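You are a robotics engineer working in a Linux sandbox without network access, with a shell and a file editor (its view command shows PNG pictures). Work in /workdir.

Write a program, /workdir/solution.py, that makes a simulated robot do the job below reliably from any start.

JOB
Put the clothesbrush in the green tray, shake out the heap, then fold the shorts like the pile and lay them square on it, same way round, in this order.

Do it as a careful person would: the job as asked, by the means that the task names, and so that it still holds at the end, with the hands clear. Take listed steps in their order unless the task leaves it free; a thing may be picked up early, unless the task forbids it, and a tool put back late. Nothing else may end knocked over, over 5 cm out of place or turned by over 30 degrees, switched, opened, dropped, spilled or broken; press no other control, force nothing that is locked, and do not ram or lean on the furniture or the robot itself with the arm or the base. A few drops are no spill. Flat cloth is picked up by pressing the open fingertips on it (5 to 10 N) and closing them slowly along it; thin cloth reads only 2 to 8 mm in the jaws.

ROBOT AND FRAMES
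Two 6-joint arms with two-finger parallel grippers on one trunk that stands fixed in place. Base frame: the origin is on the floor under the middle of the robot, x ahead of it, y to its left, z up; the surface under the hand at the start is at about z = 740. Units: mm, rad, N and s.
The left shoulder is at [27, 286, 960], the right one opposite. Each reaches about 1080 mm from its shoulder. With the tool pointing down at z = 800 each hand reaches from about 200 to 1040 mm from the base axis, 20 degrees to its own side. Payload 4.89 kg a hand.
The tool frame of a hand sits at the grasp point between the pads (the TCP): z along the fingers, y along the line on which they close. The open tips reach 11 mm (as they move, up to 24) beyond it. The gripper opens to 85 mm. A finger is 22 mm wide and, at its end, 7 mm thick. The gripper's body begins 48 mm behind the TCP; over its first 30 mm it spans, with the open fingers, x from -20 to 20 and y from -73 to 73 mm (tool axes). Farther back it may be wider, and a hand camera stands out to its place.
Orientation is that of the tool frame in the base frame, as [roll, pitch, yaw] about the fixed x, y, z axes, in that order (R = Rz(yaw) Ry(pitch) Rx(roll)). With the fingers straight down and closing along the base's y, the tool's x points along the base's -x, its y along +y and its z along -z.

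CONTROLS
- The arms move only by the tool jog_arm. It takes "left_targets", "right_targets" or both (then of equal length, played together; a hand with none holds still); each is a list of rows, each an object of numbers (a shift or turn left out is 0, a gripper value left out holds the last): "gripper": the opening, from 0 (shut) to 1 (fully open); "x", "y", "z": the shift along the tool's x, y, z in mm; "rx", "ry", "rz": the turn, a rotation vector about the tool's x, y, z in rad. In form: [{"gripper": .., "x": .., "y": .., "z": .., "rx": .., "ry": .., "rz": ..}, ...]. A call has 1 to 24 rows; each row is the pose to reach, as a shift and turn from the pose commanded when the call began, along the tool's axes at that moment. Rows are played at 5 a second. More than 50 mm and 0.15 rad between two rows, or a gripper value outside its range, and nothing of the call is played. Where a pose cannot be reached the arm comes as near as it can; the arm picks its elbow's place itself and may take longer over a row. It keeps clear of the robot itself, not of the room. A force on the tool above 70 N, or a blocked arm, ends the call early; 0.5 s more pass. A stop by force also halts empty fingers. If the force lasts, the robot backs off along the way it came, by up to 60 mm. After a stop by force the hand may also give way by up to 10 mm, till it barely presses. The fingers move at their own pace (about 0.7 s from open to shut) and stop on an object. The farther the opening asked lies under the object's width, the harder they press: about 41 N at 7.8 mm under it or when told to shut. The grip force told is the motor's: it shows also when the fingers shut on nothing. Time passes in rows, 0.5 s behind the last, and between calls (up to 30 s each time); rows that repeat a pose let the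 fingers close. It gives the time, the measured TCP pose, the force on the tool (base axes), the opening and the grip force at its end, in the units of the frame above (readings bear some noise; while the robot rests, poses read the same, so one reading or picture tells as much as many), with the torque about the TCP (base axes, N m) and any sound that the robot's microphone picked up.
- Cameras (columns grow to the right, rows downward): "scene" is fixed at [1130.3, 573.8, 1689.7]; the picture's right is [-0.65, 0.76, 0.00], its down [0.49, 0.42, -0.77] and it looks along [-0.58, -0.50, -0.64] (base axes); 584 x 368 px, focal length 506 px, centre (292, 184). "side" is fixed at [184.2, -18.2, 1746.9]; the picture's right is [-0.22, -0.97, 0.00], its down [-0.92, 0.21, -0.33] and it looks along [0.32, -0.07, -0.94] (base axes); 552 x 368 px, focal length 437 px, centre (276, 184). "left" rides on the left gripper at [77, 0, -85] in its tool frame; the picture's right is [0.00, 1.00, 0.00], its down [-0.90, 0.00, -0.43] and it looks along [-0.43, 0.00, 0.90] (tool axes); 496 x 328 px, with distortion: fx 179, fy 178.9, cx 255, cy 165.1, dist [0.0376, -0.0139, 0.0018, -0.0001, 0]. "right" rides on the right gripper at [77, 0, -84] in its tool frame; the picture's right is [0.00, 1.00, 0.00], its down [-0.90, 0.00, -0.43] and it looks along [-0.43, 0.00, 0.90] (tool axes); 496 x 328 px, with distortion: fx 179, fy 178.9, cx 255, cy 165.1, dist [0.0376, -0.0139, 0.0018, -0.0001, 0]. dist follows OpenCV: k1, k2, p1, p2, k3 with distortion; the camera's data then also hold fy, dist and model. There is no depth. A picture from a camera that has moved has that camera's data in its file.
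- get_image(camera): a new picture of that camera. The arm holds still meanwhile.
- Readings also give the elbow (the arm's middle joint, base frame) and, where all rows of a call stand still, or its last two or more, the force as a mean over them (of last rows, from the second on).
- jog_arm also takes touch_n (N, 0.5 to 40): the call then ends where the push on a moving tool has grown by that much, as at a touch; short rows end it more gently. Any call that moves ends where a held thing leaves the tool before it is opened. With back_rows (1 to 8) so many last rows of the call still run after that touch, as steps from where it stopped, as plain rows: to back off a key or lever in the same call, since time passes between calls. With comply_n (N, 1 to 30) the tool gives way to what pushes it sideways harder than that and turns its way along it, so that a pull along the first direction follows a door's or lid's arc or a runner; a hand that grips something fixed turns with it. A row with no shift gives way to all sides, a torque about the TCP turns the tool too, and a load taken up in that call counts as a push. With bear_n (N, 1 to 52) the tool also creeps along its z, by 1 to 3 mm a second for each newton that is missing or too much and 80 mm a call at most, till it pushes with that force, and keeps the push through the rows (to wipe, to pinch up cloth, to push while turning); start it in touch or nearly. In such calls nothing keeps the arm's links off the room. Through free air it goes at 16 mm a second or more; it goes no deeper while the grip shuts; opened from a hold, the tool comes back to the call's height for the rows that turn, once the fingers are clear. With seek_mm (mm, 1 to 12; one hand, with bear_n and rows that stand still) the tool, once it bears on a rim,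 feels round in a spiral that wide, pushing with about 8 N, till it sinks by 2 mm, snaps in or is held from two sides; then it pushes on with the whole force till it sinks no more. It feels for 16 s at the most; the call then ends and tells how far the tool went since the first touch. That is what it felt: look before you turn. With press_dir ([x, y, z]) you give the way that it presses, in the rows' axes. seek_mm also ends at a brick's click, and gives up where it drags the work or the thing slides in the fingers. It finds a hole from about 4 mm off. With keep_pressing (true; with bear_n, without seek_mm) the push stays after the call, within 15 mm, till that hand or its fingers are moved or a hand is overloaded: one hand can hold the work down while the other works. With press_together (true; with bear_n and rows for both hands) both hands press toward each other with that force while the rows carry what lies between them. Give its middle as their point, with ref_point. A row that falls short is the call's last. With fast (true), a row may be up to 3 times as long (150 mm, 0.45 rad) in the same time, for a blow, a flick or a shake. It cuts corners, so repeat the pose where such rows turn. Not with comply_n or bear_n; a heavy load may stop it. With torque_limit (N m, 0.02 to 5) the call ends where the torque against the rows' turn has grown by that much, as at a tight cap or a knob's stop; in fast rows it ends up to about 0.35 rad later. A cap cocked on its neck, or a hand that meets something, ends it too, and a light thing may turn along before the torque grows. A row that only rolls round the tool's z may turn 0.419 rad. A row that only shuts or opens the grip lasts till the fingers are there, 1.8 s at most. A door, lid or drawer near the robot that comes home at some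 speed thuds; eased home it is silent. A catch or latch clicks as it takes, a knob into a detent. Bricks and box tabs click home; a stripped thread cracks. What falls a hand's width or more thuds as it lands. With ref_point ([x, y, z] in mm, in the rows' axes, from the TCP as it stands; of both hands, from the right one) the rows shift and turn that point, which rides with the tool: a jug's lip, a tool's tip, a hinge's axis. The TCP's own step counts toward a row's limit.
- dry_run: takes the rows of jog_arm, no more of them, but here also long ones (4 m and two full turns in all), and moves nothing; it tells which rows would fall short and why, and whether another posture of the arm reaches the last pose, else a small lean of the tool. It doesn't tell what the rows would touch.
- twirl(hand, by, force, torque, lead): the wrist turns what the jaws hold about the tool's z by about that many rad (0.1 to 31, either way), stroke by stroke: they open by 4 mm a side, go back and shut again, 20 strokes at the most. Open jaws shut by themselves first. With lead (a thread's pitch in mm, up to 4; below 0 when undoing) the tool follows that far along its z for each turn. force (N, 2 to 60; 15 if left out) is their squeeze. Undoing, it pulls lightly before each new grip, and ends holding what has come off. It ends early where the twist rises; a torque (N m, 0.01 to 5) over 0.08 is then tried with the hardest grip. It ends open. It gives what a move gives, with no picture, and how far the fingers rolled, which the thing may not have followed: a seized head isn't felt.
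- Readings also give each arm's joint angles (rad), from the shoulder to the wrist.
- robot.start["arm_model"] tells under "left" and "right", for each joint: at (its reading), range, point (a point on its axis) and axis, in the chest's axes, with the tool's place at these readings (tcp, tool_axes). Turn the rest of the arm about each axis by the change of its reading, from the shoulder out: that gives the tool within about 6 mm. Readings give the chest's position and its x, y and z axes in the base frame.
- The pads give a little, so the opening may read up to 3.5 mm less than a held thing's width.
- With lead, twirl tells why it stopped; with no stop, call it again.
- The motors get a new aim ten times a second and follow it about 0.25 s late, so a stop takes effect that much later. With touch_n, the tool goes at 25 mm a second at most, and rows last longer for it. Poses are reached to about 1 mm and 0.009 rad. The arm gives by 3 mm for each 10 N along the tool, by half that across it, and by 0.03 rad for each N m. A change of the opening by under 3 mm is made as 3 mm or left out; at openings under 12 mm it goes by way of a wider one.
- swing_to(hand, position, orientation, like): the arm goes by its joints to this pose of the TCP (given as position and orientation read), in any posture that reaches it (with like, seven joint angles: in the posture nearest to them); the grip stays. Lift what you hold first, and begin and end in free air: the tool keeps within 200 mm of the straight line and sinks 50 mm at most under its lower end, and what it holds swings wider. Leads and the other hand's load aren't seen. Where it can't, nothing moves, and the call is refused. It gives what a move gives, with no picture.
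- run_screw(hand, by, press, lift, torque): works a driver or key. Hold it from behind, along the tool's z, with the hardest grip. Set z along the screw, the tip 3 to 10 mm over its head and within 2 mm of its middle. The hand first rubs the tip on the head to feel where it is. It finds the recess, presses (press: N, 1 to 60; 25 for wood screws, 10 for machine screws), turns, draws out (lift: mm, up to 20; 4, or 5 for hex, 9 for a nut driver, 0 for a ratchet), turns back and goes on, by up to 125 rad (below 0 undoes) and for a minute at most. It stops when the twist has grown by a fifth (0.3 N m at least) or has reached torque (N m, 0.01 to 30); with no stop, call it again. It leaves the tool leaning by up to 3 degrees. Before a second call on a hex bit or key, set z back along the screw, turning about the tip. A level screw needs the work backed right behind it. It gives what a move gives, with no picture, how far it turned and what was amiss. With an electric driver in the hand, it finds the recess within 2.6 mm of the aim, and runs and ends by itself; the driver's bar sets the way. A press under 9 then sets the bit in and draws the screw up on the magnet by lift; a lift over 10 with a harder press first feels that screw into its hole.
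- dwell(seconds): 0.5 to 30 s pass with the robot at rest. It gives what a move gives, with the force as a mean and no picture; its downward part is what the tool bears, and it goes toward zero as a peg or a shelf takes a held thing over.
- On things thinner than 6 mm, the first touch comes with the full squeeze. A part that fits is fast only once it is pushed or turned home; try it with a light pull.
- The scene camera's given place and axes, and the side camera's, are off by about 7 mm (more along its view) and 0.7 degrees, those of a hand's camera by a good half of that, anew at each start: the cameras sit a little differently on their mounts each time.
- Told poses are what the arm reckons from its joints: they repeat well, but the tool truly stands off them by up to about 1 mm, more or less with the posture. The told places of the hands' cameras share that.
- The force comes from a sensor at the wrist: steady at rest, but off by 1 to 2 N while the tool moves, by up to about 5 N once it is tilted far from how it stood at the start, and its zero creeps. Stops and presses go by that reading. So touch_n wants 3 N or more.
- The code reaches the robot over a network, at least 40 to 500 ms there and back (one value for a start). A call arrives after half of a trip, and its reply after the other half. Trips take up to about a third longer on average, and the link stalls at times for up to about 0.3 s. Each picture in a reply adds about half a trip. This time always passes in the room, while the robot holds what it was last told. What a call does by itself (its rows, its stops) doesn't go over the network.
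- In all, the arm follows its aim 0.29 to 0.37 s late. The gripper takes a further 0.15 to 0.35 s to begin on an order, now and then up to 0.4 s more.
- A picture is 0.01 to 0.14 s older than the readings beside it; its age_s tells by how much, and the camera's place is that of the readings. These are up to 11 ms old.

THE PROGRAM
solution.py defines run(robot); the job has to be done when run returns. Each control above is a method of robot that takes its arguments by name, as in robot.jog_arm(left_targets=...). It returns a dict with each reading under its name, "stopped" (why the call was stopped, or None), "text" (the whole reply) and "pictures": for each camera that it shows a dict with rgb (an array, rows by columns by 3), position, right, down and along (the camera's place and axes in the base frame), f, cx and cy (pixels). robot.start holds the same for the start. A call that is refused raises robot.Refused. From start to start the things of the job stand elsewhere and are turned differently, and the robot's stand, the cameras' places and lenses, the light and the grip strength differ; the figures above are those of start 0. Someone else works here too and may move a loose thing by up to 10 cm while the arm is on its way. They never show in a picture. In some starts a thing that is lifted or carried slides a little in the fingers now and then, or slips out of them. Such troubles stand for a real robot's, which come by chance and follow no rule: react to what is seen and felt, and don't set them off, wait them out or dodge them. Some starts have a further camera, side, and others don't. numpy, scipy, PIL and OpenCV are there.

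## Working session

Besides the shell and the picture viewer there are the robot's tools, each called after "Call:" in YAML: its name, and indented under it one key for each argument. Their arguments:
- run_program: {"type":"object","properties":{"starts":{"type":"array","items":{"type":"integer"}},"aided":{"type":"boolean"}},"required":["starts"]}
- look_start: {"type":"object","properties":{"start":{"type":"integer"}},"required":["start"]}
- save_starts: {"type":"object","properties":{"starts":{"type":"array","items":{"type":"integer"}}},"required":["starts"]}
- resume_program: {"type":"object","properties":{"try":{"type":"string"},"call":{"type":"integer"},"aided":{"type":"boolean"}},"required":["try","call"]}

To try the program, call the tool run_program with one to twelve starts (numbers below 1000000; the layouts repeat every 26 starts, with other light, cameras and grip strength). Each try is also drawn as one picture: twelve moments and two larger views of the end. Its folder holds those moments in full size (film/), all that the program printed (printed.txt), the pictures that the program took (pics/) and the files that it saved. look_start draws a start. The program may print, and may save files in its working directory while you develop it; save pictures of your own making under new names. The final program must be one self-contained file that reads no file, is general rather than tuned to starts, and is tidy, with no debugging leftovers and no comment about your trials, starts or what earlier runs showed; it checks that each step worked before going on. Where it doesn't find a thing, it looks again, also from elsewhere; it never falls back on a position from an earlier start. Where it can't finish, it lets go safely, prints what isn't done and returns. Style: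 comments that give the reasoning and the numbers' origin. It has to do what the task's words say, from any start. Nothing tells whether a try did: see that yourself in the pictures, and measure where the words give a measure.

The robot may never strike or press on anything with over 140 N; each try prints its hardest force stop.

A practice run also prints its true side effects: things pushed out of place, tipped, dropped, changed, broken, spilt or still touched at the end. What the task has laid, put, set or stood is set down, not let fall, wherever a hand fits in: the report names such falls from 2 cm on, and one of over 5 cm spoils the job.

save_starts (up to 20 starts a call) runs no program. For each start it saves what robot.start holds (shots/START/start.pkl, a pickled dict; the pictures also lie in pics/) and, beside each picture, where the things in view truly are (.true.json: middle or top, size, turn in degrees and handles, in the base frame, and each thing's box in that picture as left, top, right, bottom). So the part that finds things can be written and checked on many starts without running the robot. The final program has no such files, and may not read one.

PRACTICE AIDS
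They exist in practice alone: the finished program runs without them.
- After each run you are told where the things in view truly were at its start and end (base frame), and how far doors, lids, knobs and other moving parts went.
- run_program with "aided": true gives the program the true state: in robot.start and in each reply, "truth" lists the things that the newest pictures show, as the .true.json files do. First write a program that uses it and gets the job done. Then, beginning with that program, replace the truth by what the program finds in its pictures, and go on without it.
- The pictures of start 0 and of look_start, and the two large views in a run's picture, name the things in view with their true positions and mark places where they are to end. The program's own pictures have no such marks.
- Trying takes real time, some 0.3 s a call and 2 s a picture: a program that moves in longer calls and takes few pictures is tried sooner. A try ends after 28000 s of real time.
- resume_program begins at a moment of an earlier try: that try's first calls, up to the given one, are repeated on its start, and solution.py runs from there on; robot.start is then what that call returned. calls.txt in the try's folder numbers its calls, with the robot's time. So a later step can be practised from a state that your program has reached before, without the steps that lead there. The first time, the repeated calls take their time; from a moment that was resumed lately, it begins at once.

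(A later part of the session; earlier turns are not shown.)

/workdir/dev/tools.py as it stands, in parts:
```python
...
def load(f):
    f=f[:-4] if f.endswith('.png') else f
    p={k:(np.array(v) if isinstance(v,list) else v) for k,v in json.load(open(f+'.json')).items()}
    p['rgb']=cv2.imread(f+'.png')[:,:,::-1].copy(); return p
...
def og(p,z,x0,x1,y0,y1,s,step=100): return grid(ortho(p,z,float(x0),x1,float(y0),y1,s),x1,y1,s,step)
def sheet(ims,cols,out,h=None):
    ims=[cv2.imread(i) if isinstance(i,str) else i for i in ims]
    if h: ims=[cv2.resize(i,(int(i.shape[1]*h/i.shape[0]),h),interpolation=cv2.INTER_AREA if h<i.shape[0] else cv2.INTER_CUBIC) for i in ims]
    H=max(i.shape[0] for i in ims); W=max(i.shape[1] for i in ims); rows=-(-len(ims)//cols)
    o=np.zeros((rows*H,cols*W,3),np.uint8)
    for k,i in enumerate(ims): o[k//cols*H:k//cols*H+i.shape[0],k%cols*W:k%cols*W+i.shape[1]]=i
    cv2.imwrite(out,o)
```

```bash
cd /workdir; ls; ls runs | tail -20; cat dev/base.py
```

```text
dev
pics
runs
shots
solution.py
start0
v
004_start1
004_start5
004_start6
005_start0
006_start0
008_start11
008_start115
008_start141
008_start37
008_start63
008_start89
009_start11
009_start24
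009_start4
009_start9
010_start0
010_start11
010_start17
010_start2
010_start21
import numpy as np, cv2, time
from scipy.spatial.transform import Rotation as Rot
HANDS=('left','right')
SIDE={'left':1,'right':-1}
BASE={'left':np.array([60,420.]),'right':np.array([60,-420.])}
DOWN=np.array([0,0,-1.])
LOG=open('log.txt','w')
def log(*a):
    print(*[np.round(x,1).tolist() if isinstance(x,np.ndarray) else round(x,2) if isinstance(x,float) else x for x in a],file=LOG,flush=True)
def other(h): return 'left' if h=='right' else 'right'
def unit(v):
    v=np.asarray(v,float); return v/np.linalg.norm(v)
def rotz(a): return Rot.from_euler('z',a).as_matrix()
def heading(h,p):
    d=np.asarray(p)[:2]-BASE[h]
    return np.arctan2(d[1],d[0])+SIDE[h]*np.arcsin(127/max(np.linalg.norm(d),200))
def lean(yaw,tilt):
    t=np.radians(tilt); return tilt*np.array([np.cos(yaw),np.sin(yaw)])
def tool(h,p,ln,roll):
    w=np.radians([ln[1],-ln[0],0])
    return Rot.from_rotvec(w).as_matrix()@rotz(heading(h,p)+np.radians(roll))@np.diag([-1.,1,-1])
def split(h,p,R):
    z=R[:,2]; ln=lean(np.arctan2(z[1],z[0]),np.degrees(np.arccos(np.clip(-z[2],-1,1))))
    M=tool(h,p,ln,0).T@R
    return ln,-np.degrees(np.arctan2(M[1,0],M[0,0]))
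def P(h,p,tilt=0.,roll=0.,yaw=None,x=None):
    """pose vector: position, lean(2), roll. x: heading (rad) of the tool's x before leaning"""
    if x is not None: roll=(np.degrees(x-np.pi-heading(h,p))+180)%360-180
    return np.r_[p,lean(heading(h,p) if yaw is None else yaw,tilt),roll].astype(float)
class Arms:
    def __init__(s,robot):
        s.r=robot; s.last=robot.start; s.t0=time.time()
    def pos(s,h): return np.array(s.last[h+'_position'],float)
    def rot(s,h): return Rot.from_euler('xyz',s.last[h+'_orientation']).as_matrix()
    def pose(s,h):
        ln,roll=split(h,s.pos(h),s.rot(h)); return np.r_[s.pos(h),ln,roll]
    def at(s,h,p):
        "present orientation, new place"
        ln,roll=split(h,p,s.rot(h)); return np.r_[p,ln,roll]
    def by(s,h,d): return s.at(h,s.pos(h)+d)
    def gap(s,h): return s.last[h+'_finger_gap']
    def force(s,h): return np.array(s.last[h+'_contact_force'],float)
    def rows(s,h,poses):
        p0,R0=s.pos(h),s.rot(h); out=[]
        for q in poses:
            d=R0.T@(q[:3]-p0); w=Rot.from_matrix(R0.T@tool(h,q[:3],q[3:5],q[5])).as_rotvec()
            out.append(dict(zip(('x','y','z','rx','ry','rz'),map(float,(*d,*w)))))
        return out
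    def go(s,step=45.,turn=.13,grip=None,kw={},**ways):
        ways={h:[s.pose(h)]+([w] if isinstance(w,np.ndarray) else list(w)) for h,w in ways.items()}
        m=max(len(w) for w in ways.values()); ways={h:w+[w[-1]]*(m-len(w)) for h,w in ways.items()}
        path={h:[] for h in ways}
        for k in range(1,m):
            n=1
            for h,w in ways.items():
                a,b=w[k-1],w[k]; U=np.linspace(0,1,9)
                Rs=Rot.from_matrix([tool(h,q[:3],q[3:5],q[5]) for q in a+(b-a)*U[:,None]])
                n=max(n,np.linalg.norm(b[:3]-a[:3])/step,8*(Rs[:-1].inv()*Rs[1:]).magnitude().max()/turn)
            n=int(np.ceil(n))
            for h,w in ways.items(): path[h]+=[w[k-1]+(w[k]-w[k-1])*i/n for i in range(1,n+1)]
        n=len(next(iter(path.values()))); size=-(-n//-(-n//24))
        for k in range(0,n,size):
            a={h+'_targets':s.rows(h,p[k:k+size]) for h,p in path.items()}
            for h,g in (grip or {}).items(): a[h+'_targets'][0]['gripper']=g
            s.last=s.r.jog_arm(**a,**kw)
            for l in s.last['text'].split('\n'):
                if 'out of reach' in l: log(l[:200])
            if s.last['stopped']: log('stopped:',s.last['stopped']); return False
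        return True
    def grip(s,hands,g,n=1):
        s.last=s.r.jog_arm(**{h+'_targets':[{'gripper':g}]*n for h in hands})
    def look(s,c):
        r=s.r.get_image(camera=c); s.truth=r.get('truth'); return r['pictures'][c]
    def say(s,m=''):
        log(m,'t=%.1f wall=%.0f'%(s.last['t'],time.time()-s.t0),*[(h[0],s.last[h+'_position'],s.last[h+'_contact_force'],s.gap(h)) for h in HANDS])
    def cloth(s,cams=('side','scene')):
        for c in cams:
            s.look(c)
            for t in s.truth if isinstance(s.truth,list) else s.truth['things']:
                if 'own_corners' in t: log(t['own_corners'],t['neck'],t['lies_open']); return t
```

```bash
cd /workdir; cat dev/e7.py; cat dev/vis.py; cat dev/kin.py; cat dev/tools.py; cat dev/show.py; cat dev/key.py
```

```text
Z=np.array([0,0,1.])
def things(A):
    T={}
    for c in ('side','scene'):
        A.look(c)
        for t in A.truth if isinstance(A.truth,list) else A.truth['things']:
            if t['name'] not in T or t.get('centre',[0,0,0])[2]>T[t['name']].get('centre',[0,0,0])[2]: T[t['name']]=t
    return T
def ang(v): return np.arctan2(v[1],v[0])
def flat(p): return np.array([p[0],p[1],0.])
def flip(h,p,x):
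    q=P(h,p,x=x); return x if abs(q[5])<=90 else x+np.pi
def need(h,p):
    r=np.linalg.norm(np.asarray(p)[:2]-BASE[h]); return float(np.interp(r,[880,960,1010,1040],[0,20,35,48]))
def pinch(A,hands,op,force=7):
    for h in hands: A.go(**{h:A.by(h,[0,0,-45])},kw=dict(touch_n=5))
    A.last=A.r.jog_arm(**{h+'_targets':[{'gripper':float(g)} for g in np.linspace(op,0,4)] for h in hands},bear_n=force); A.say('pinched')
def seq(L): return {h:[l[h] for l in L] for h in L[0]}
QUICK=dict(step=70,turn=.36,kw=dict(fast=True))
FAST=dict(step=140,turn=.4,kw=dict(fast=True))
def top(A,p,h='left'):
    A.go(**QUICK,**{h:P(h,flat(p)+[-60,0,1270],-5,x=np.pi,yaw=0),other(h):P(other(h),[450,-SIDE[h]*480,1150])},grip={'left':1,'right':1}); A.look(h); return A.cloth(['side'])
def run(robot):
    A=Arms(robot)
    A.go(**QUICK,left=P('left',[560,260,1300],-5,x=np.pi,yaw=0),right=P('right',[560,-260,1300],-5,x=np.pi,yaw=0)); A.look('left'); A.look('right')
    T=things(A); b=np.array(T['clothesbrush']['centre']); x=flip('right',b,np.radians(T['clothesbrush']['yaw']))
    A.go(**QUICK,right=P('right',b+130*Z,need('right',b),x=x)); A.look('right')
    T=things(A); b=np.array(T['clothesbrush']['centre']); x=flip('right',b,np.radians(T['clothesbrush']['yaw']))
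    A.go(right=[P('right',b+70*Z,x=x),P('right',b+12*Z,x=x)]); A.grip(['right'],.3); A.say('brush')
    t=np.array(T['green tray']['centre']); x=flip('right',t,np.radians(T['green tray']['yaw']+90))
    A.go(right=[A.by('right',120*Z),P('right',t+150*Z,x=x)]); A.look('right'); A.go(right=P('right',t+23*Z,x=x)); A.grip(['right'],.7); A.go(right=A.by('right',200*Z),grip={'right':.7}); A.look('right')
    c=T['blue work shorts']; cc=flat(c['centre']); K=[np.array(k) for k in c['corners'] if k[2]>735]; k=max(K,key=lambda k:k[0]-.5*k[1])
    g=flat(k)+unit(cc-flat(k))*30+800*Z; x=flip('left',g,ang(cc-flat(k)))
    A.go(**QUICK,left=P('left',g+100*Z,x=x),right=P('right',[450,-250,1050],80,165),grip={'left':.6,'right':1}); A.go(left=A.by('left',-105*Z)); pinch(A,['left'],.6)
    S=np.array([700,0,1630.])
    A.go(step=60,turn=.2,kw=dict(fast=True),left=[P('left',flat(g)+[0,-50,1150],25),P('left',S,92)])
    h='left'
    for k in range(4):
        o=other(h); t=A.cloth(); C=np.array(t['own_corners']); i=C[:,2].argmin(); g=C[i]+22*Z
        d=unit(np.r_[g[:2]-BASE[o],0]); e=np.array([-d[1],d[0],0])
        for s in (-1,1):
            q=S*[1,1,0]-260*(np.cos(.5)*d+s*np.sin(.5)*e)+g[2]*Z-40*Z
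            A.go(**QUICK,**{o:P(o,q,100,165*SIDE[h],yaw=ang(S-q))}); A.look(o)
        t=A.cloth(); C=np.array(t['own_corners']); g=C[i]+22*Z
        A.go(**QUICK,**{o:P(o,g-d*110,85,165*SIDE[h],yaw=ang(d))}); A.look(o)
        A.go(**{o:A.at(o,g+d*8)}); A.grip([o],0); A.say('took')
        dist=np.linalg.norm(A.pos(h)-A.pos(o)); log('dist',dist,i)
        M=S*[1,1,0]; Y=np.array([0,1.,0]); r=.42*dist
        def arc(a,zc,roll): return {o:P(o,M+SIDE[o]*r*np.sin(a)*Y+(zc-r*np.cos(a))*Z,80,roll*SIDE[h]),h:P(h,M+SIDE[h]*r*np.sin(a)*Y+(zc+r*np.cos(a))*Z,85,0)}
        A.go(step=55,turn=.3,kw=dict(fast=True),**seq([arc(.6,A.pos(h)[2]-dist/2,130),arc(1.1,1350,60),arc(1.57,1380,0)]))
        if dist>660 and i<2 and np.linalg.norm(C[1-i]-A.pos(h)*0-S)<60: break
        A.go(**seq([arc(2.1,1450,0)])); A.grip([h],1)
        A.go(step=60,turn=.3,kw=dict(fast=True),**{o:P(o,S,92),h:P(h,[450,SIDE[h]*330,1150],80,165*SIDE[o])})
        h=o
    B=T['plywood board']; by=np.radians(B['yaw']); V=np.array([np.cos(by),np.sin(by),0]); U=np.array([V[1],-V[0],0])
    O=flat(B['centre'])+225*V-160*U; log('O',O,U)
    def both(u,z,w,tilt,tw=0,dz=0):
        R={}
        for h in HANDS:
            p=O+u*U+SIDE[h]*w*V+(z+dz*(h=='right'))*Z; R[h]=P(h,p,max(tilt,need(h,p)),SIDE[h]*tw)
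        return R
    A.go(**both(250,1330,290,55,20))
    A.go(**FAST,**seq([both(250+e,1330+d,290,55,20) for e,d in ((80,40),(80,40),(-30,-30),(-30,-30),(80,40),(80,40),(-30,-30),(-30,-30),(0,0))]))
    A.cloth(['scene'])
    A.go(**seq([both(0,1260,290,20,20),both(-10,1190,290,10,20),both(170,1060,290,10,30),both(330,930,285,10,40),both(455,800,280,10,45)]))
    A.cloth(['side'])
    A.go(**seq([both(430,930,210,10,45),both(400,1020,130,10,45),both(400,1040,130,10,45),both(420,990,135,10,45),both(450,880,215,10,45),both(468,775,278,10,45)]))
    A.cloth(['side']); A.grip(HANDS,.6); A.go(left=A.by('left',100*Z),right=A.by('right',100*Z))
    t=top(A,O+240*U); C=np.array(t['own_corners']); H=C[:2][np.argsort(-C[:2]@V)]; W=C[2:][np.argsort(-C[2:]@V)]
    log('open',(H-O)@np.array([U,V]).T,(W-O)@np.array([U,V]).T)
    # lengthwise fold
    l=unit(flat(H[0]+W[0]-H[1]-W[1])); a=np.array([l[1],-l[0],0])
    g={'left':flat(H[1])+18*l-25*a,'right':flat(W[1])+18*l+22*a}; e={'left':flat(H[0])-18*l-25*a,'right':flat(W[0])-18*l+22*a}
    x={h:flip(h,(g[h]+e[h])/2,ang(a)) for h in HANDS}
    def pose(h,p,side=0):
        q=P(h,p,need(h,p),x=x[h]); q[3:5]+=side*l[:2]; return q
    A.go(**QUICK,**{h:pose(h,g[h]+900*Z) for h in HANDS},grip={h:.6 for h in HANDS}); A.go(**{h:pose(h,g[h]+(790+10*(h=='right'))*Z) for h in HANDS})
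    pinch(A,HANDS,.6)
    def fold(th):
        R={}
        for h in HANDS:
            m=(g[h]+e[h])/2; r=(e[h]-g[h])/2; R[h]=pose(h,m-r*np.cos(th)+(785+.9*np.linalg.norm(r)*np.sin(th))*Z)
            if h=='right': R[h][3:5]+=25*l[:2]*np.sin(th/2)
        return R
    A.go(step=35,**seq([fold(th) for th in np.linspace(.3,np.pi,9)])); A.say('folded'); A.cloth(['side'])
    A.grip(HANDS,.5); A.go(left=A.by('left',100*Z),right=A.by('right',100*Z))
    t=top(A,O+240*U+150*V); C=np.array(t['own_corners']); log('half',(C-O)@np.array([U,V]).T,(np.array(t['neck'])-O)@np.array([U,V]).T)
    # G2
    Hm=flat(C[:2].mean(0)); Wm=flat(C[2:].mean(0)); a=rotz(-np.arctan2(105,484))@unit(Hm-Wm); l=np.array([-a[1],a[0],0])
    N=Wm-185*l; g={'right':N+282*a+28*l,'left':N+282*a+245*l}
    def pose(h,p,a,l,tl=0):
        q=P(h,p,0,x=ang(l*SIDE[h])); q[3:5]=-SIDE[h]*l[:2]*max(15,need(h,p)*1.2)+tl*a[:2]; return q
    A.go(**QUICK,**{h:pose(h,g[h]+900*Z,a,l) for h in HANDS},grip={h:.85 for h in HANDS}); A.go(**{h:pose(h,g[h]+790*Z,a,l) for h in HANDS})
    pinch(A,HANDS,.85)
    F=things(A)['folded blue shorts']; fy=np.radians(F['yaw']); l2=np.array([np.cos(fy),np.sin(fy),0]); a2=np.array([l2[1],-l2[0],0]); c=flat(F['centre'])
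    def at(u,z,tl=0): return {'right':pose('right',c+u*a2-127*l2+z*Z,a2,l2,tl),'left':pose('left',c+u*a2+92*l2+z*Z,a2,l2,tl)}
    A.go(**seq([{h:pose(h,g[h]+z*Z,a,l) for h in HANDS} for z in (900,1100)]+[at(-120,1110)])); A.cloth(['side','scene']); A.look('scene')
    A.go(step=25,**seq([at(-130,1070),at(-70,1000),at(20,915),at(90,850,-10),at(125,820,-15)])); A.say('laid'); A.cloth(['side'])
    A.grip(HANDS,.5); A.go(left=A.by('left',100*Z),right=A.by('right',100*Z))
    t=top(A,c,'right'); log('final',(np.array(t['own_corners']+[t['neck']]+t['corners'])-c)@np.array([a2,l2,Z]).T); A.look('scene'); A.say('end')
def project(pic,pts):
    d=np.asarray(pts,float)-pic['position']; a=np.maximum(d@pic['along'],1e-3); u=d@pic['right']/a; v=d@pic['down']/a
    if 'dist' in pic:
        k1,k2,p1,p2,k3=pic['dist']; r=np.minimum(u*u+v*v,3.2); g=1+k1*r+k2*r*r+k3*r**3
        u,v=u*g+2*p1*u*v+p2*(r+2*u*u), v*g+p1*(r+2*v*v)+2*p2*u*v
    return np.stack([u*pic['f']+pic['cx'],v*pic.get('fy',pic['f'])+pic['cy']],-1)
def sample(pic,img,pts):
    uv=project(pic,pts).astype('f4').reshape(1,-1,2)
    return cv2.remap(img,uv[...,0],uv[...,1],cv2.INTER_LINEAR)[0]
import numpy as np
from scipy.spatial.transform import Rotation as Rot
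def spin(axis,a):
    x,y,z=axis; K=np.array([[0,-z,y],[z,0,-x],[-y,x,0]])
    return np.eye(3)+np.sin(a)*K+(1-np.cos(a))*K@K
class Chain:
    def __init__(s,start,h):
        m=start['arm_model'][h]; s.idx=[i for i,a in enumerate(m['axis']) if np.linalg.norm(a)>.5]
        C=np.array(start['chest axes']).T; o=np.array(start['chest position'])
        s.at=np.array(m['at'])[s.idx]; s.lim=np.array(m['range'])[s.idx]
        s.pt=np.array(m['point'])[s.idx]@C.T+o; ax=np.array(m['axis'])[s.idx]@C.T
        s.ax=ax/np.linalg.norm(ax,axis=1)[:,None]
        s.tcp=C@np.array(m['tcp'])+o; s.R=Rot.from_matrix(C@np.array(m['tool_axes']).T).as_matrix()
    def fk(s,q):
        R=np.eye(3); t=np.zeros(3); P=[];A=[]
        for k in range(6):
            P.append(R@s.pt[k]+t); A.append(R@s.ax[k])
            S=spin(s.ax[k],q[k]-s.at[k]); t=t+R@(s.pt[k]-S@s.pt[k]); R=R@S
        return R@s.tcp+t,R@s.R,np.array(P),np.array(A)
    def ik(s,p,R,q,it=30):
        q=np.array(q,float)
        for _ in range(it):
            t,M,P,A=s.fk(q); e=np.r_[(p-t)/300,Rot.from_matrix(R@M.T).as_rotvec()]
            if np.abs(e).max()<5e-4: break
            J=np.vstack([np.cross(A,t-P).T/300,A.T])
            d=J.T@np.linalg.solve(J@J.T+2e-3*np.eye(6),e); d*=min(1,.4/np.abs(d).max())
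            q=np.clip(q+d,s.lim[:,0],s.lim[:,1])
        return q,np.abs(e).max()
import json, numpy as np, cv2, glob, os
from sheet2 import ortho
def load(f):
    f=f[:-4] if f.endswith('.png') else f
    p={k:(np.array(v) if isinstance(v,list) else v) for k,v in json.load(open(f+'.json')).items()}
    p['rgb']=cv2.imread(f+'.png')[:,:,::-1].copy(); return p
def grid(im,x1,y1,s,step=100):
    im=im.copy()
    for x in range(int(x1//step*step),int(x1-im.shape[0]*s),-step):
        r=int((x1-x)/s); cv2.line(im,(0,r),(8,r),(0,255,255),1); cv2.putText(im,str(x),(10,r+4),0,.4,(0,255,255))
        for y in range(int(y1//step*step),int(y1-im.shape[1]*s),-step):
            cv2.circle(im,(int((y1-y)/s),r),1,(0,255,255),-1)
    for y in range(int(y1//step*step),int(y1-im.shape[1]*s),-step):
        c=int((y1-y)/s); cv2.putText(im,str(y),(c-12,12),0,.4,(0,255,255))
    return im
def og(p,z,x0,x1,y0,y1,s,step=100): return grid(ortho(p,z,float(x0),x1,float(y0),y1,s),x1,y1,s,step)
def sheet(ims,cols,out,h=None):
    ims=[cv2.imread(i) if isinstance(i,str) else i for i in ims]
    if h: ims=[cv2.resize(i,(int(i.shape[1]*h/i.shape[0]),h),interpolation=cv2.INTER_AREA if h<i.shape[0] else cv2.INTER_CUBIC) for i in ims]
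    H=max(i.shape[0] for i in ims); W=max(i.shape[1] for i in ims); rows=-(-len(ims)//cols)
    o=np.zeros((rows*H,cols*W,3),np.uint8)
    for k,i in enumerate(ims): o[k//cols*H:k//cols*H+i.shape[0],k%cols*W:k%cols*W+i.shape[1]]=i
    cv2.imwrite(out,o)
import sys
from tools import *
# usage: show.py run [cams] ; ortho of hand/side pics, plain scene pics
d='../runs/'+sys.argv[1]
cams=sys.argv[2].split(',') if len(sys.argv)>2 else ['left','right','side','scene']
ims=[]
for f in sorted(glob.glob(d+'/pics/*.png')):
    c=f[:-4].split('_')[-1]
    if c not in cams or '/000_' in f: continue
    p=load(f)
    im=cv2.resize(p['rgb'][:,:,::-1],(750,480),interpolation=cv2.INTER_CUBIC) if c=='scene' else og(p,750,260,1100,-450,600,1.5)
    cv2.putText(im,os.path.basename(f),(5,im.shape[0]-8),0,.5,(0,0,255),1); ims.append(im)
sheet(ims[-int(sys.argv[3]):] if len(sys.argv)>3 else ims,2 if len(ims)<=4 else 3,'../v/a.png')
import sys,pickle
print('VARIANT={'+','.join('%r:%d'%(tuple(pickle.load(open(f'/workdir/shots/{s}/start.pkl','rb'))['pictures']['left']['position'].tolist()+pickle.load(open(f'/workdir/shots/{s}/start.pkl','rb'))['pictures']['scene']['position'].tolist()),k) for k,s in enumerate(sys.argv[1:]))+'}')
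print("def variant(robot): return VARIANT.get(tuple(robot.start['pictures']['left']['position'].tolist()+robot.start['pictures']['scene']['position'].tolist()),-1)")
```

```bash
cd /workdir; for r in 010_start2 010_start17; do echo == $r; cat runs/$r/log.txt | cut -c1-260; ls runs/$r runs/$r/pics | tr '\n' ' '; done; ls runs/010_start2/film
```

```text
== 010_start2
brush t=12.5 wall=11 ('l', [559.4, 260.3, 1300.0], [-0.2, 0.2, 0.3], 85.3) ('r', [862.5, -130.4, 769.4], [0.1, 0.0, 2.4], 39.7)
stopped: stopped in row 1 (left hand): the force on the tool changed by as much as was asked; the commanded pose now lies on the row's line, as far along as the tool got
pinched t=33.0 wall=52 ('l', [836.9, 114.7, 770.5], [1.6, 1.0, 8.6], 7.6) ('r', [449.1, -250.0, 1049.4], [1.5, -0.8, -1.8], 85.3)
[[596.0, -63.0, 1051.0], [801.0, -28.0, 1455.0], [634.0, -16.0, 1535.0], [739.0, 41.0, 1193.0]] [688.0, 27.0, 1356.0] 0.11
right hand out of reach, approached as far as the arm can: row 2 (row 2: joint 6 at its end (1 is at the shoulder); short by 22.0 mm and 0.087 rad)
right hand out of reach, approached as far as the arm can: row 5 (row 5: joint 4 at its end (1 is at the shoulder); short by 16.0 mm and 0.175 rad)
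[[646.0, -65.0, 1043.0], [803.0, -39.0, 1457.0], [637.0, -8.0, 1531.0], [762.0, 35.0, 1193.0]] [703.0, 25.0, 1353.0] 0.1
took t=49.0 wall=113 ('l', [705.7, -2.9, 1625.7], [1.3, 2.7, -3.5], 5.9) ('r', [653.1, -60.9, 1064.5], [1.4, 0.0, -1.3], 1.6)
dist 566.64 0
[[713.0, 18.0, 1642.0], [784.0, 123.0, 944.0], [680.0, 110.0, 965.0], [810.0, 40.0, 1183.0]] [741.0, 179.0, 1106.0] 0.11
left hand out of reach, approached as far as the arm can: row 2 (row 2: the arm would meet the robot's body; short by 67.0 mm and 0.297 rad)
left hand out of reach, approached as far as the arm can: row 3 (row 3: joint 6 at its end (1 is at the shoulder); short by 23.0 mm and 0.122 rad)
[[712.0, 18.0, 1642.0], [724.0, -46.0, 935.0], [674.0, 66.0, 961.0], [758.0, -57.0, 1183.0]] [786.0, 87.0, 1089.0] 0.11
took t=70.3 wall=191 ('l', [731.2, -49.9, 957.4], [1.0, 2.8, -1.1], 2.4) ('r', [699.7, 0.3, 1630.6], [1.4, -0.5, -4.0], 1.6)
dist 675.8 1
O [493.1, 48.6, 0.0] [1.0, -0.1, 0.0]
[[742.0, -249.0, 1333.0], [795.0, 326.0, 1321.0], [892.0, 209.0, 926.0], [845.0, -51.0, 913.0]] [862.0, 72.0, 937.0] 0.26
[[949.0, -264.0, 787.0], [980.0, 306.0, 771.0], [606.0, 205.0, 741.0], [552.0, -21.0, 774.0]] [601.0, 64.0, 741.0] 0.68
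[[965.0, -265.0, 762.0], [996.0, 304.0, 749.0], [609.0, 217.0, 741.0], [558.0, -26.0, 781.0]] [601.0, 68.0, 741.0] 0.67
left hand out of reach, approached as far as the arm can: row 8 (row 8: joint 3 at its end (1 is at the shoulder); short by 7.0 mm and 0.017 rad)
[[967.0, -264.0, 757.0], [992.0, 307.0, 750.0], [609.0, 217.0, 741.0], [558.0, -26.0, 780.0]] [601.0, 68.0, 741.0] 0.67
open [[479.7, 292.6], [494.6, -278.8]] [[103.9, 176.1], [70.0, -69.9]]
left hand out of reach, approached as far as the arm can: row 8 (row 8: joint 3 at its end (1 is at the shoulder); short by 64.0 mm and 0.105 rad)
left hand out of reach, approached as far as the arm can: row 1 (row 1: joint 3 at its end (1 is at the shoulder); short by 20.0 mm and 0.017 rad)
pinched t=111.2 wall=307 ('l', [917.4, -209.4, 871.4], [0.7, 0.6, -0.9], 0.0) ('r', [581.5, -8.9, 821.6], [0.0, 0.1, 0.2], 0.0)
left hand out of reach, approached as far as the arm can: row 1 (row 1: joint 3 at its end (1 is at the shoulder); short by 20.0 mm and 0.052 rad)
runs/010_start2: calls.txt film film.png log.txt pics printed.txt solution.py  runs/010_start2/pics: 000_left.json 000_left.png 000_right.json 000_right.png 000_scene.json 000_scene.png 000_side.json 000_side.png 002_left.json 002_left.png 003_right.json 003_right.png 004_side.json 004_side.png 005_scene.json 005_scene.png 007_right.json 007_right.png 008_side.json 008_side.png 009_scene.json 009_scene.png 014_right.json 014_right.png 019_right.json 019_right.png 027_side.json 027_side.png 029_right.json 029_right.png 031_right.json 031_right.png 032_side.json 032_side.png 035_right.json 035_right.png 045_side.json 045_side.png 047_left.json 047_left.png 049_left.json 049_left.png 050_side.json 050_side.png 053_left.json 053_left.png 060_scene.json 060_scene.png 063_side.json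 063_side.png 065_side.json 065_side.png 071_left.json 071_left.png 072_side.json 072_side.png == 010_start17
brush t=13.9 wall=12 ('l', [559.9, 259.9, 1300.0], [0.0, 0.1, -0.5], 85.1) ('r', [861.1, 15.3, 768.0], [-0.3, -0.1, 1.0], 39.6)
stopped: stopped in row 1 (left hand): the force on the tool changed by as much as was asked; the commanded pose now lies on the row's line, as far along as the tool got
pinched t=35.1 wall=54 ('l', [835.5, 264.0, 770.7], [0.8, 0.6, 8.1], 8.1) ('r', [449.9, -249.8, 1050.4], [3.1, -1.8, 2.9], 85.1)
[[626.0, 29.0, 1045.0], [759.0, -53.0, 1581.0], [629.0, -24.0, 1537.0], [727.0, 55.0, 1196.0]] [679.0, 24.0, 1359.0] 0.11
right hand out of reach, approached as far as the arm can: row 2 (row 2: joint 6 at its end (1 is at the shoulder); short by 23.0 mm and 0.105 rad)
right hand out of reach, approached as far as the arm can: row 5 (row 5: joint 4 at its end (1 is at the shoulder); short by 22.0 mm and 0.209 rad)
[[616.0, 5.0, 1045.0], [759.0, -54.0, 1582.0], [626.0, -15.0, 1538.0], [724.0, 45.0, 1194.0]] [677.0, 20.0, 1359.0] 0.1
took t=52.0 wall=120 ('l', [701.7, -2.4, 1625.3], [-0.5, -2.0, -2.3], 6.7) ('r', [622.5, 10.3, 1066.6], [2.4, -1.7, 2.6], 2.2)
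dist 564.43 0
[[702.0, 14.0, 1643.0], [750.0, -22.0, 1065.0], [639.0, -65.0, 1084.0], [813.0, -35.0, 1274.0]] [721.0, -30.0, 1190.0] 0.1
left hand out of reach, approached as far as the arm can: row 5 (row 5: joint 4 at its end (1 is at the shoulder); short by 15.0 mm and 0.14 rad)
left hand out of reach, approached as far as the arm can: row 4 (row 4: joint 6 at its end (1 is at the shoulder); short by 9.0 mm and 0.087 rad)
[[702.0, 13.0, 1644.0], [740.0, 68.0, 1063.0], [653.0, -9.0, 1077.0], [783.0, -7.0, 1265.0]] [719.0, 30.0, 1188.0] 0.1
took t=79.5 wall=223 ('l', [747.1, 63.2, 1084.9], [-0.9, -1.6, 0.0], 3.0) ('r', [700.1, -0.4, 1631.1], [2.9, -2.0, -0.1], 2.2)
dist 551.9 1
[[737.0, 93.0, 1047.0], [727.0, -24.0, 1635.0], [665.0, -70.0, 1299.0], [699.0, 32.0, 1089.0]] [695.0, 101.0, 1222.0] 0.11
right hand out of reach, approached as far as the arm can: row 3 (row 3: joint 6 at its end (1 is at the shoulder); short by 31.0 mm and 0.087 rad)
right hand out of reach, approached as far as the arm can: row 5 (row 5: joint 4 at its end (1 is at the shoulder); short by 17.0 mm and 0.192 rad)
[[720.0, 9.0, 1032.0], [728.0, -24.0, 1635.0], [617.0, -59.0, 1301.0], [700.0, -24.0, 1084.0]] [715.0, 76.0, 1214.0] 0.11
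took t=106.4 wall=337 ('l', [700.5, 0.2, 1630.5], [-0.1, -2.1, -2.2], 3.0) ('r', [727.2, 13.7, 1053.9], [2.5, -1.4, 2.7], 3.0)
dist 577.38 0
[[702.0, 13.0, 1643.0], [652.0, 235.0, 1093.0], [724.0, 69.0, 1076.0], [724.0, -50.0, 1258.0]] [735.0, -59.0, 1199.0] 0.15
left hand out of reach, approached as far as the arm can: row 5 (row 5: joint 4 at its end (1 is at the shoulder); short by 11.0 mm and 0.105 rad)
left hand out of reach, approached as far as the arm can: row 4 (row 4: joint 6 at its end (1 is at the shoulder); short by 25.0 mm and 0.209 rad)
[[702.0, 13.0, 1643.0], [696.0, -26.0, 1051.0], [655.0, 64.0, 1069.0], [760.0, 9.0, 1254.0]] [647.0, -19.0, 1186.0] 0.1
took t=129.3 wall=428 ('l', [663.0, 60.7, 1090.8], [-0.7, -1.7, 0.3], 3.0) ('r', [699.2, -0.1, 1631.4], [2.4, -1.6, 0.5], 3.0)
dist 545.21 2
O [458.1, 156.2, 0.0] [1.0, 0.0, 0.0]
[[833.0, 453.0, 750.0], [730.0, 421.0, 855.0], [717.0, 461.0, 1339.0], [683.0, 495.0, 1108.0]] [692.0, 443.0, 1276.0] 0.1
[[375.0, 476.0, 475.0], [467.0, 461.0, 742.0], [920.0, 461.0, 796.0], [834.0, 485.0, 516.0]] [872.0, 493.0, 688.0] 0.28
right hand out of reach, approached as far as the arm can: row 8 (row 8: joint 3 at its end (1 is at the shoulder); short by 17.0 mm and 0.0 rad)
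[[829.0, 501.0, 466.0], [679.0, 517.0, 697.0], [869.0, 308.0, 1035.0], [959.0, 360.0, 762.0]] [904.0, 324.0, 928.0] 0.24
right hand out of reach, approached as far as the arm can: row 1 (row 1: joint 3 at its end (1 is at the shoulder); short by 23.0 mm and 0.0 rad)
[[830.0, 487.0, 440.0], [666.0, 511.0, 684.0], [891.0, 233.0, 741.0], [972.0, 373.0, 742.0]] [888.0, 283.0, 742.0] 0.3
open [[214.1, 351.1], [377.6, 324.3]] [[517.6, 207.8], [434.2, 69.3]]
right hand out of reach, approached as far as the arm can: row 13 (row 13: joint 3 at its end (1 is at the shoulder); short by 13.0 mm and 0.017 rad)
right hand out of reach, approached as far as the arm can: row 1 (row 1: joint 3 at its end (1 is at the shoulder); short by 12.0 mm and 0.0 rad)
pinched t=180.2 wall=598 ('l', [798.7, 490.9, 814.6], [-0.2, 0.1, 0.2], 51.1) ('r', [896.9, 248.3, 835.3], [2.4, -1.0, 2.8], 50.7)
right hand out of reach, approached as far as the arm can: row 1 (row 1: joint 3 at its end (1 is at the shoulder); short by 35.0 mm and 0.07 rad)
folded t=181.4 wall=599 ('l', [796.4, 491.6, 804.3], [-0.3, -0.2, 0.1], 51.1) ('r', [896.9, 248.3, 835.4], [2.3, -1.0, 2.8], 51.1)
[[830.0, 487.0, 440.0], [666.0, 511.0, 684.0], [891.0, 233.0, 741.0], [972.0, 373.0, 742.0]] [888.0, 283.0, 742.0] 0.3
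[[830.0, 487.0, 440.0], [666.0, 511.0, 684.0], [891.0, 233.0, 741.0], [972.0, 373.0, 742.0]] [888.0, 283.0, 742.0] 0.3
half [[377.6, 324.3], [214.1, 351.1], [434.2, 69.3], [517.6, 207.8]] [432.1, 119.3]
right hand out of reach, approached as far as the arm can: row 9 (row 9: joint 3 at its end (1 is at the shoulder); short by 70.0 mm and 0.227 rad)
right hand out of reach, approached as far as the arm can: row 1 (row 1: joint 3 at its end (1 is at the shoulder); short by 38.0 mm and 0.122 rad)
pinched t=204.9 wall=621 ('l', [690.7, 418.0, 1009.7], [0.1, -0.2, 0.6], 0.0) ('r', [653.2, 9.8, 981.6], [-1.4, 0.4, -0.6], 0.0)
right hand out of reach, approached as far as the arm can: row 1 (row 1: joint 3 at its end (1 is at the shoulder); short by 6.0 mm and 0.017 rad)
runs/010_start17: calls.txt film film.png log.txt pics printed.txt solution.py  runs/010_start17/pics: 000_left.json 000_left.png 000_right.json 000_right.png 000_scene.json 000_scene.png 000_side.json 000_side.png 002_left.json 002_left.png 003_right.json 003_right.png 004_side.json 004_side.png 005_scene.json 005_scene.png 007_right.json 007_right.png 008_side.json 008_side.png 009_scene.json 009_scene.png 014_right.json 014_right.png 019_right.json 019_right.png 027_side.json 027_side.png 030_right.json 030_right.png 032_right.json 032_right.png 033_side.json 033_side.png 036_right.json 036_right.png 045_side.json 045_side.png 047_left.json 047_left.png 050_left.json 050_left.png 051_side.json 051_side.png 053_left.json 053_left.png 063_side.json 063_side.png 065_right.json 065_right.png 068_right.json 068_right.png 069_side.json 069_side.png 071_right.json 071_right.png 081_side.json 081_side.png 083_left.json 083_left.png 086_left.json 086_left.png 087_side.json 087_side.png 089_left.json 089_left.png 102_scene.json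 102_scene.png 104_side.json 104_side.png 107_side.json 107_side.png 111_left.json 111_left.png 112_side.json 112_side.png 121_side.json 121_side.png 125_left.json 125_left.png 126_side.json 126_side.png 134_side.json 134_side.png 135_scene.json 135_scene.png 00_0s.png
01_8s.png
02_17s.png
03_29s.png
04_44s.png
05_54s.png
06_59s.png
07_74s.png
08_85s.png
09_97s.png
10_103s.png
11_113s.png
```

```bash
cd /workdir/dev; python3 -c "
from tools import *
d='../runs/010_start2/pics/'
ims=[cv2.resize(cv2.imread(d+'060_scene.png'),(750,480))]+[og(load(d+f),750,260,1100,-450,600,1.5) for f in ('063_side','065_side','071_left')]
sheet(ims,2,'../v/a.png')
d='../runs/010_start17/pics/'
sheet([d+f+'.png' for f in ('030_right','032_right','036_right','047_left','050_left','053_left','065_right','068_right','071_right','083_left','086_left','089_left')],3,'../v/b.png')
"; cat ../shots/0/pics/000_side.true.json | head -c 3000
```

```text
{"time_s": 0.0, "things": [{"name": "clothesbrush", "centre": [715.0, -83.0, 757.0], "size": [120.0, 40.0, 34.0], "yaw": 73.0, "tilt": 0, "foot_top_z": [740.0, 774.0], "box": [233, 107, 282, 128]}, {"name": "brush tray", "top": [411.0, -414.0, 744.0], "size": [94.0, 164.0], "yaw": 93.0}, {"name": "blue work shorts", "centre": [562.0, 197.0, 773.0], "corners": [[713.0, 156.0, 748.0], [615.0, 327.0, 745.0], [491.0, 319.0, 750.0], [424.0, 88.0, 773.0]], "top_z": 849.0, "own_corners": [[514.0, 176.0, 742.0], [627.0, 167.0, 741.0], [616.0, 162.0, 769.0], [571.0, 134.0, 742.0]], "lies_open": 0.21, "neck": [655.0, 209.0, 788.0], "box": [95, 139, 211, 251]}, {"name": "folded blue shorts", "centre": [481.0, -135.0, 773.0], "size": [317.0, 278.0, 16.0], "yaw": 90.0, "tilt": 0, "foot_top_z": [765.0, 781.0], "box": [233, 135, 381, 257]}, {"name": "folded blue shorts",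 "centre": [490.0, -133.0, 757.0], "size": [317.0, 278.0, 16.0], "yaw": 88.0, "tilt": 0, "foot_top_z": [746.0, 767.0], "box": [241, 141, 381, 260]}, {"name": "plywood board", "centre": [478.0, -140.0, 744.0], "size": [340.0, 310.0, 9.0], "yaw": 89.0, "tilt": 0, "foot_top_z": [740.0, 749.0], "box": [221, 132, 388, 281]}, {"name": "green tray", "centre": [411.0, -414.0, 751.0], "size": [100.0, 170.0, 22.0], "yaw": 93.0, "tilt": 0, "foot_top_z": [740.0, 762.0], "box": [388, 166, 454, 244]}]}
```

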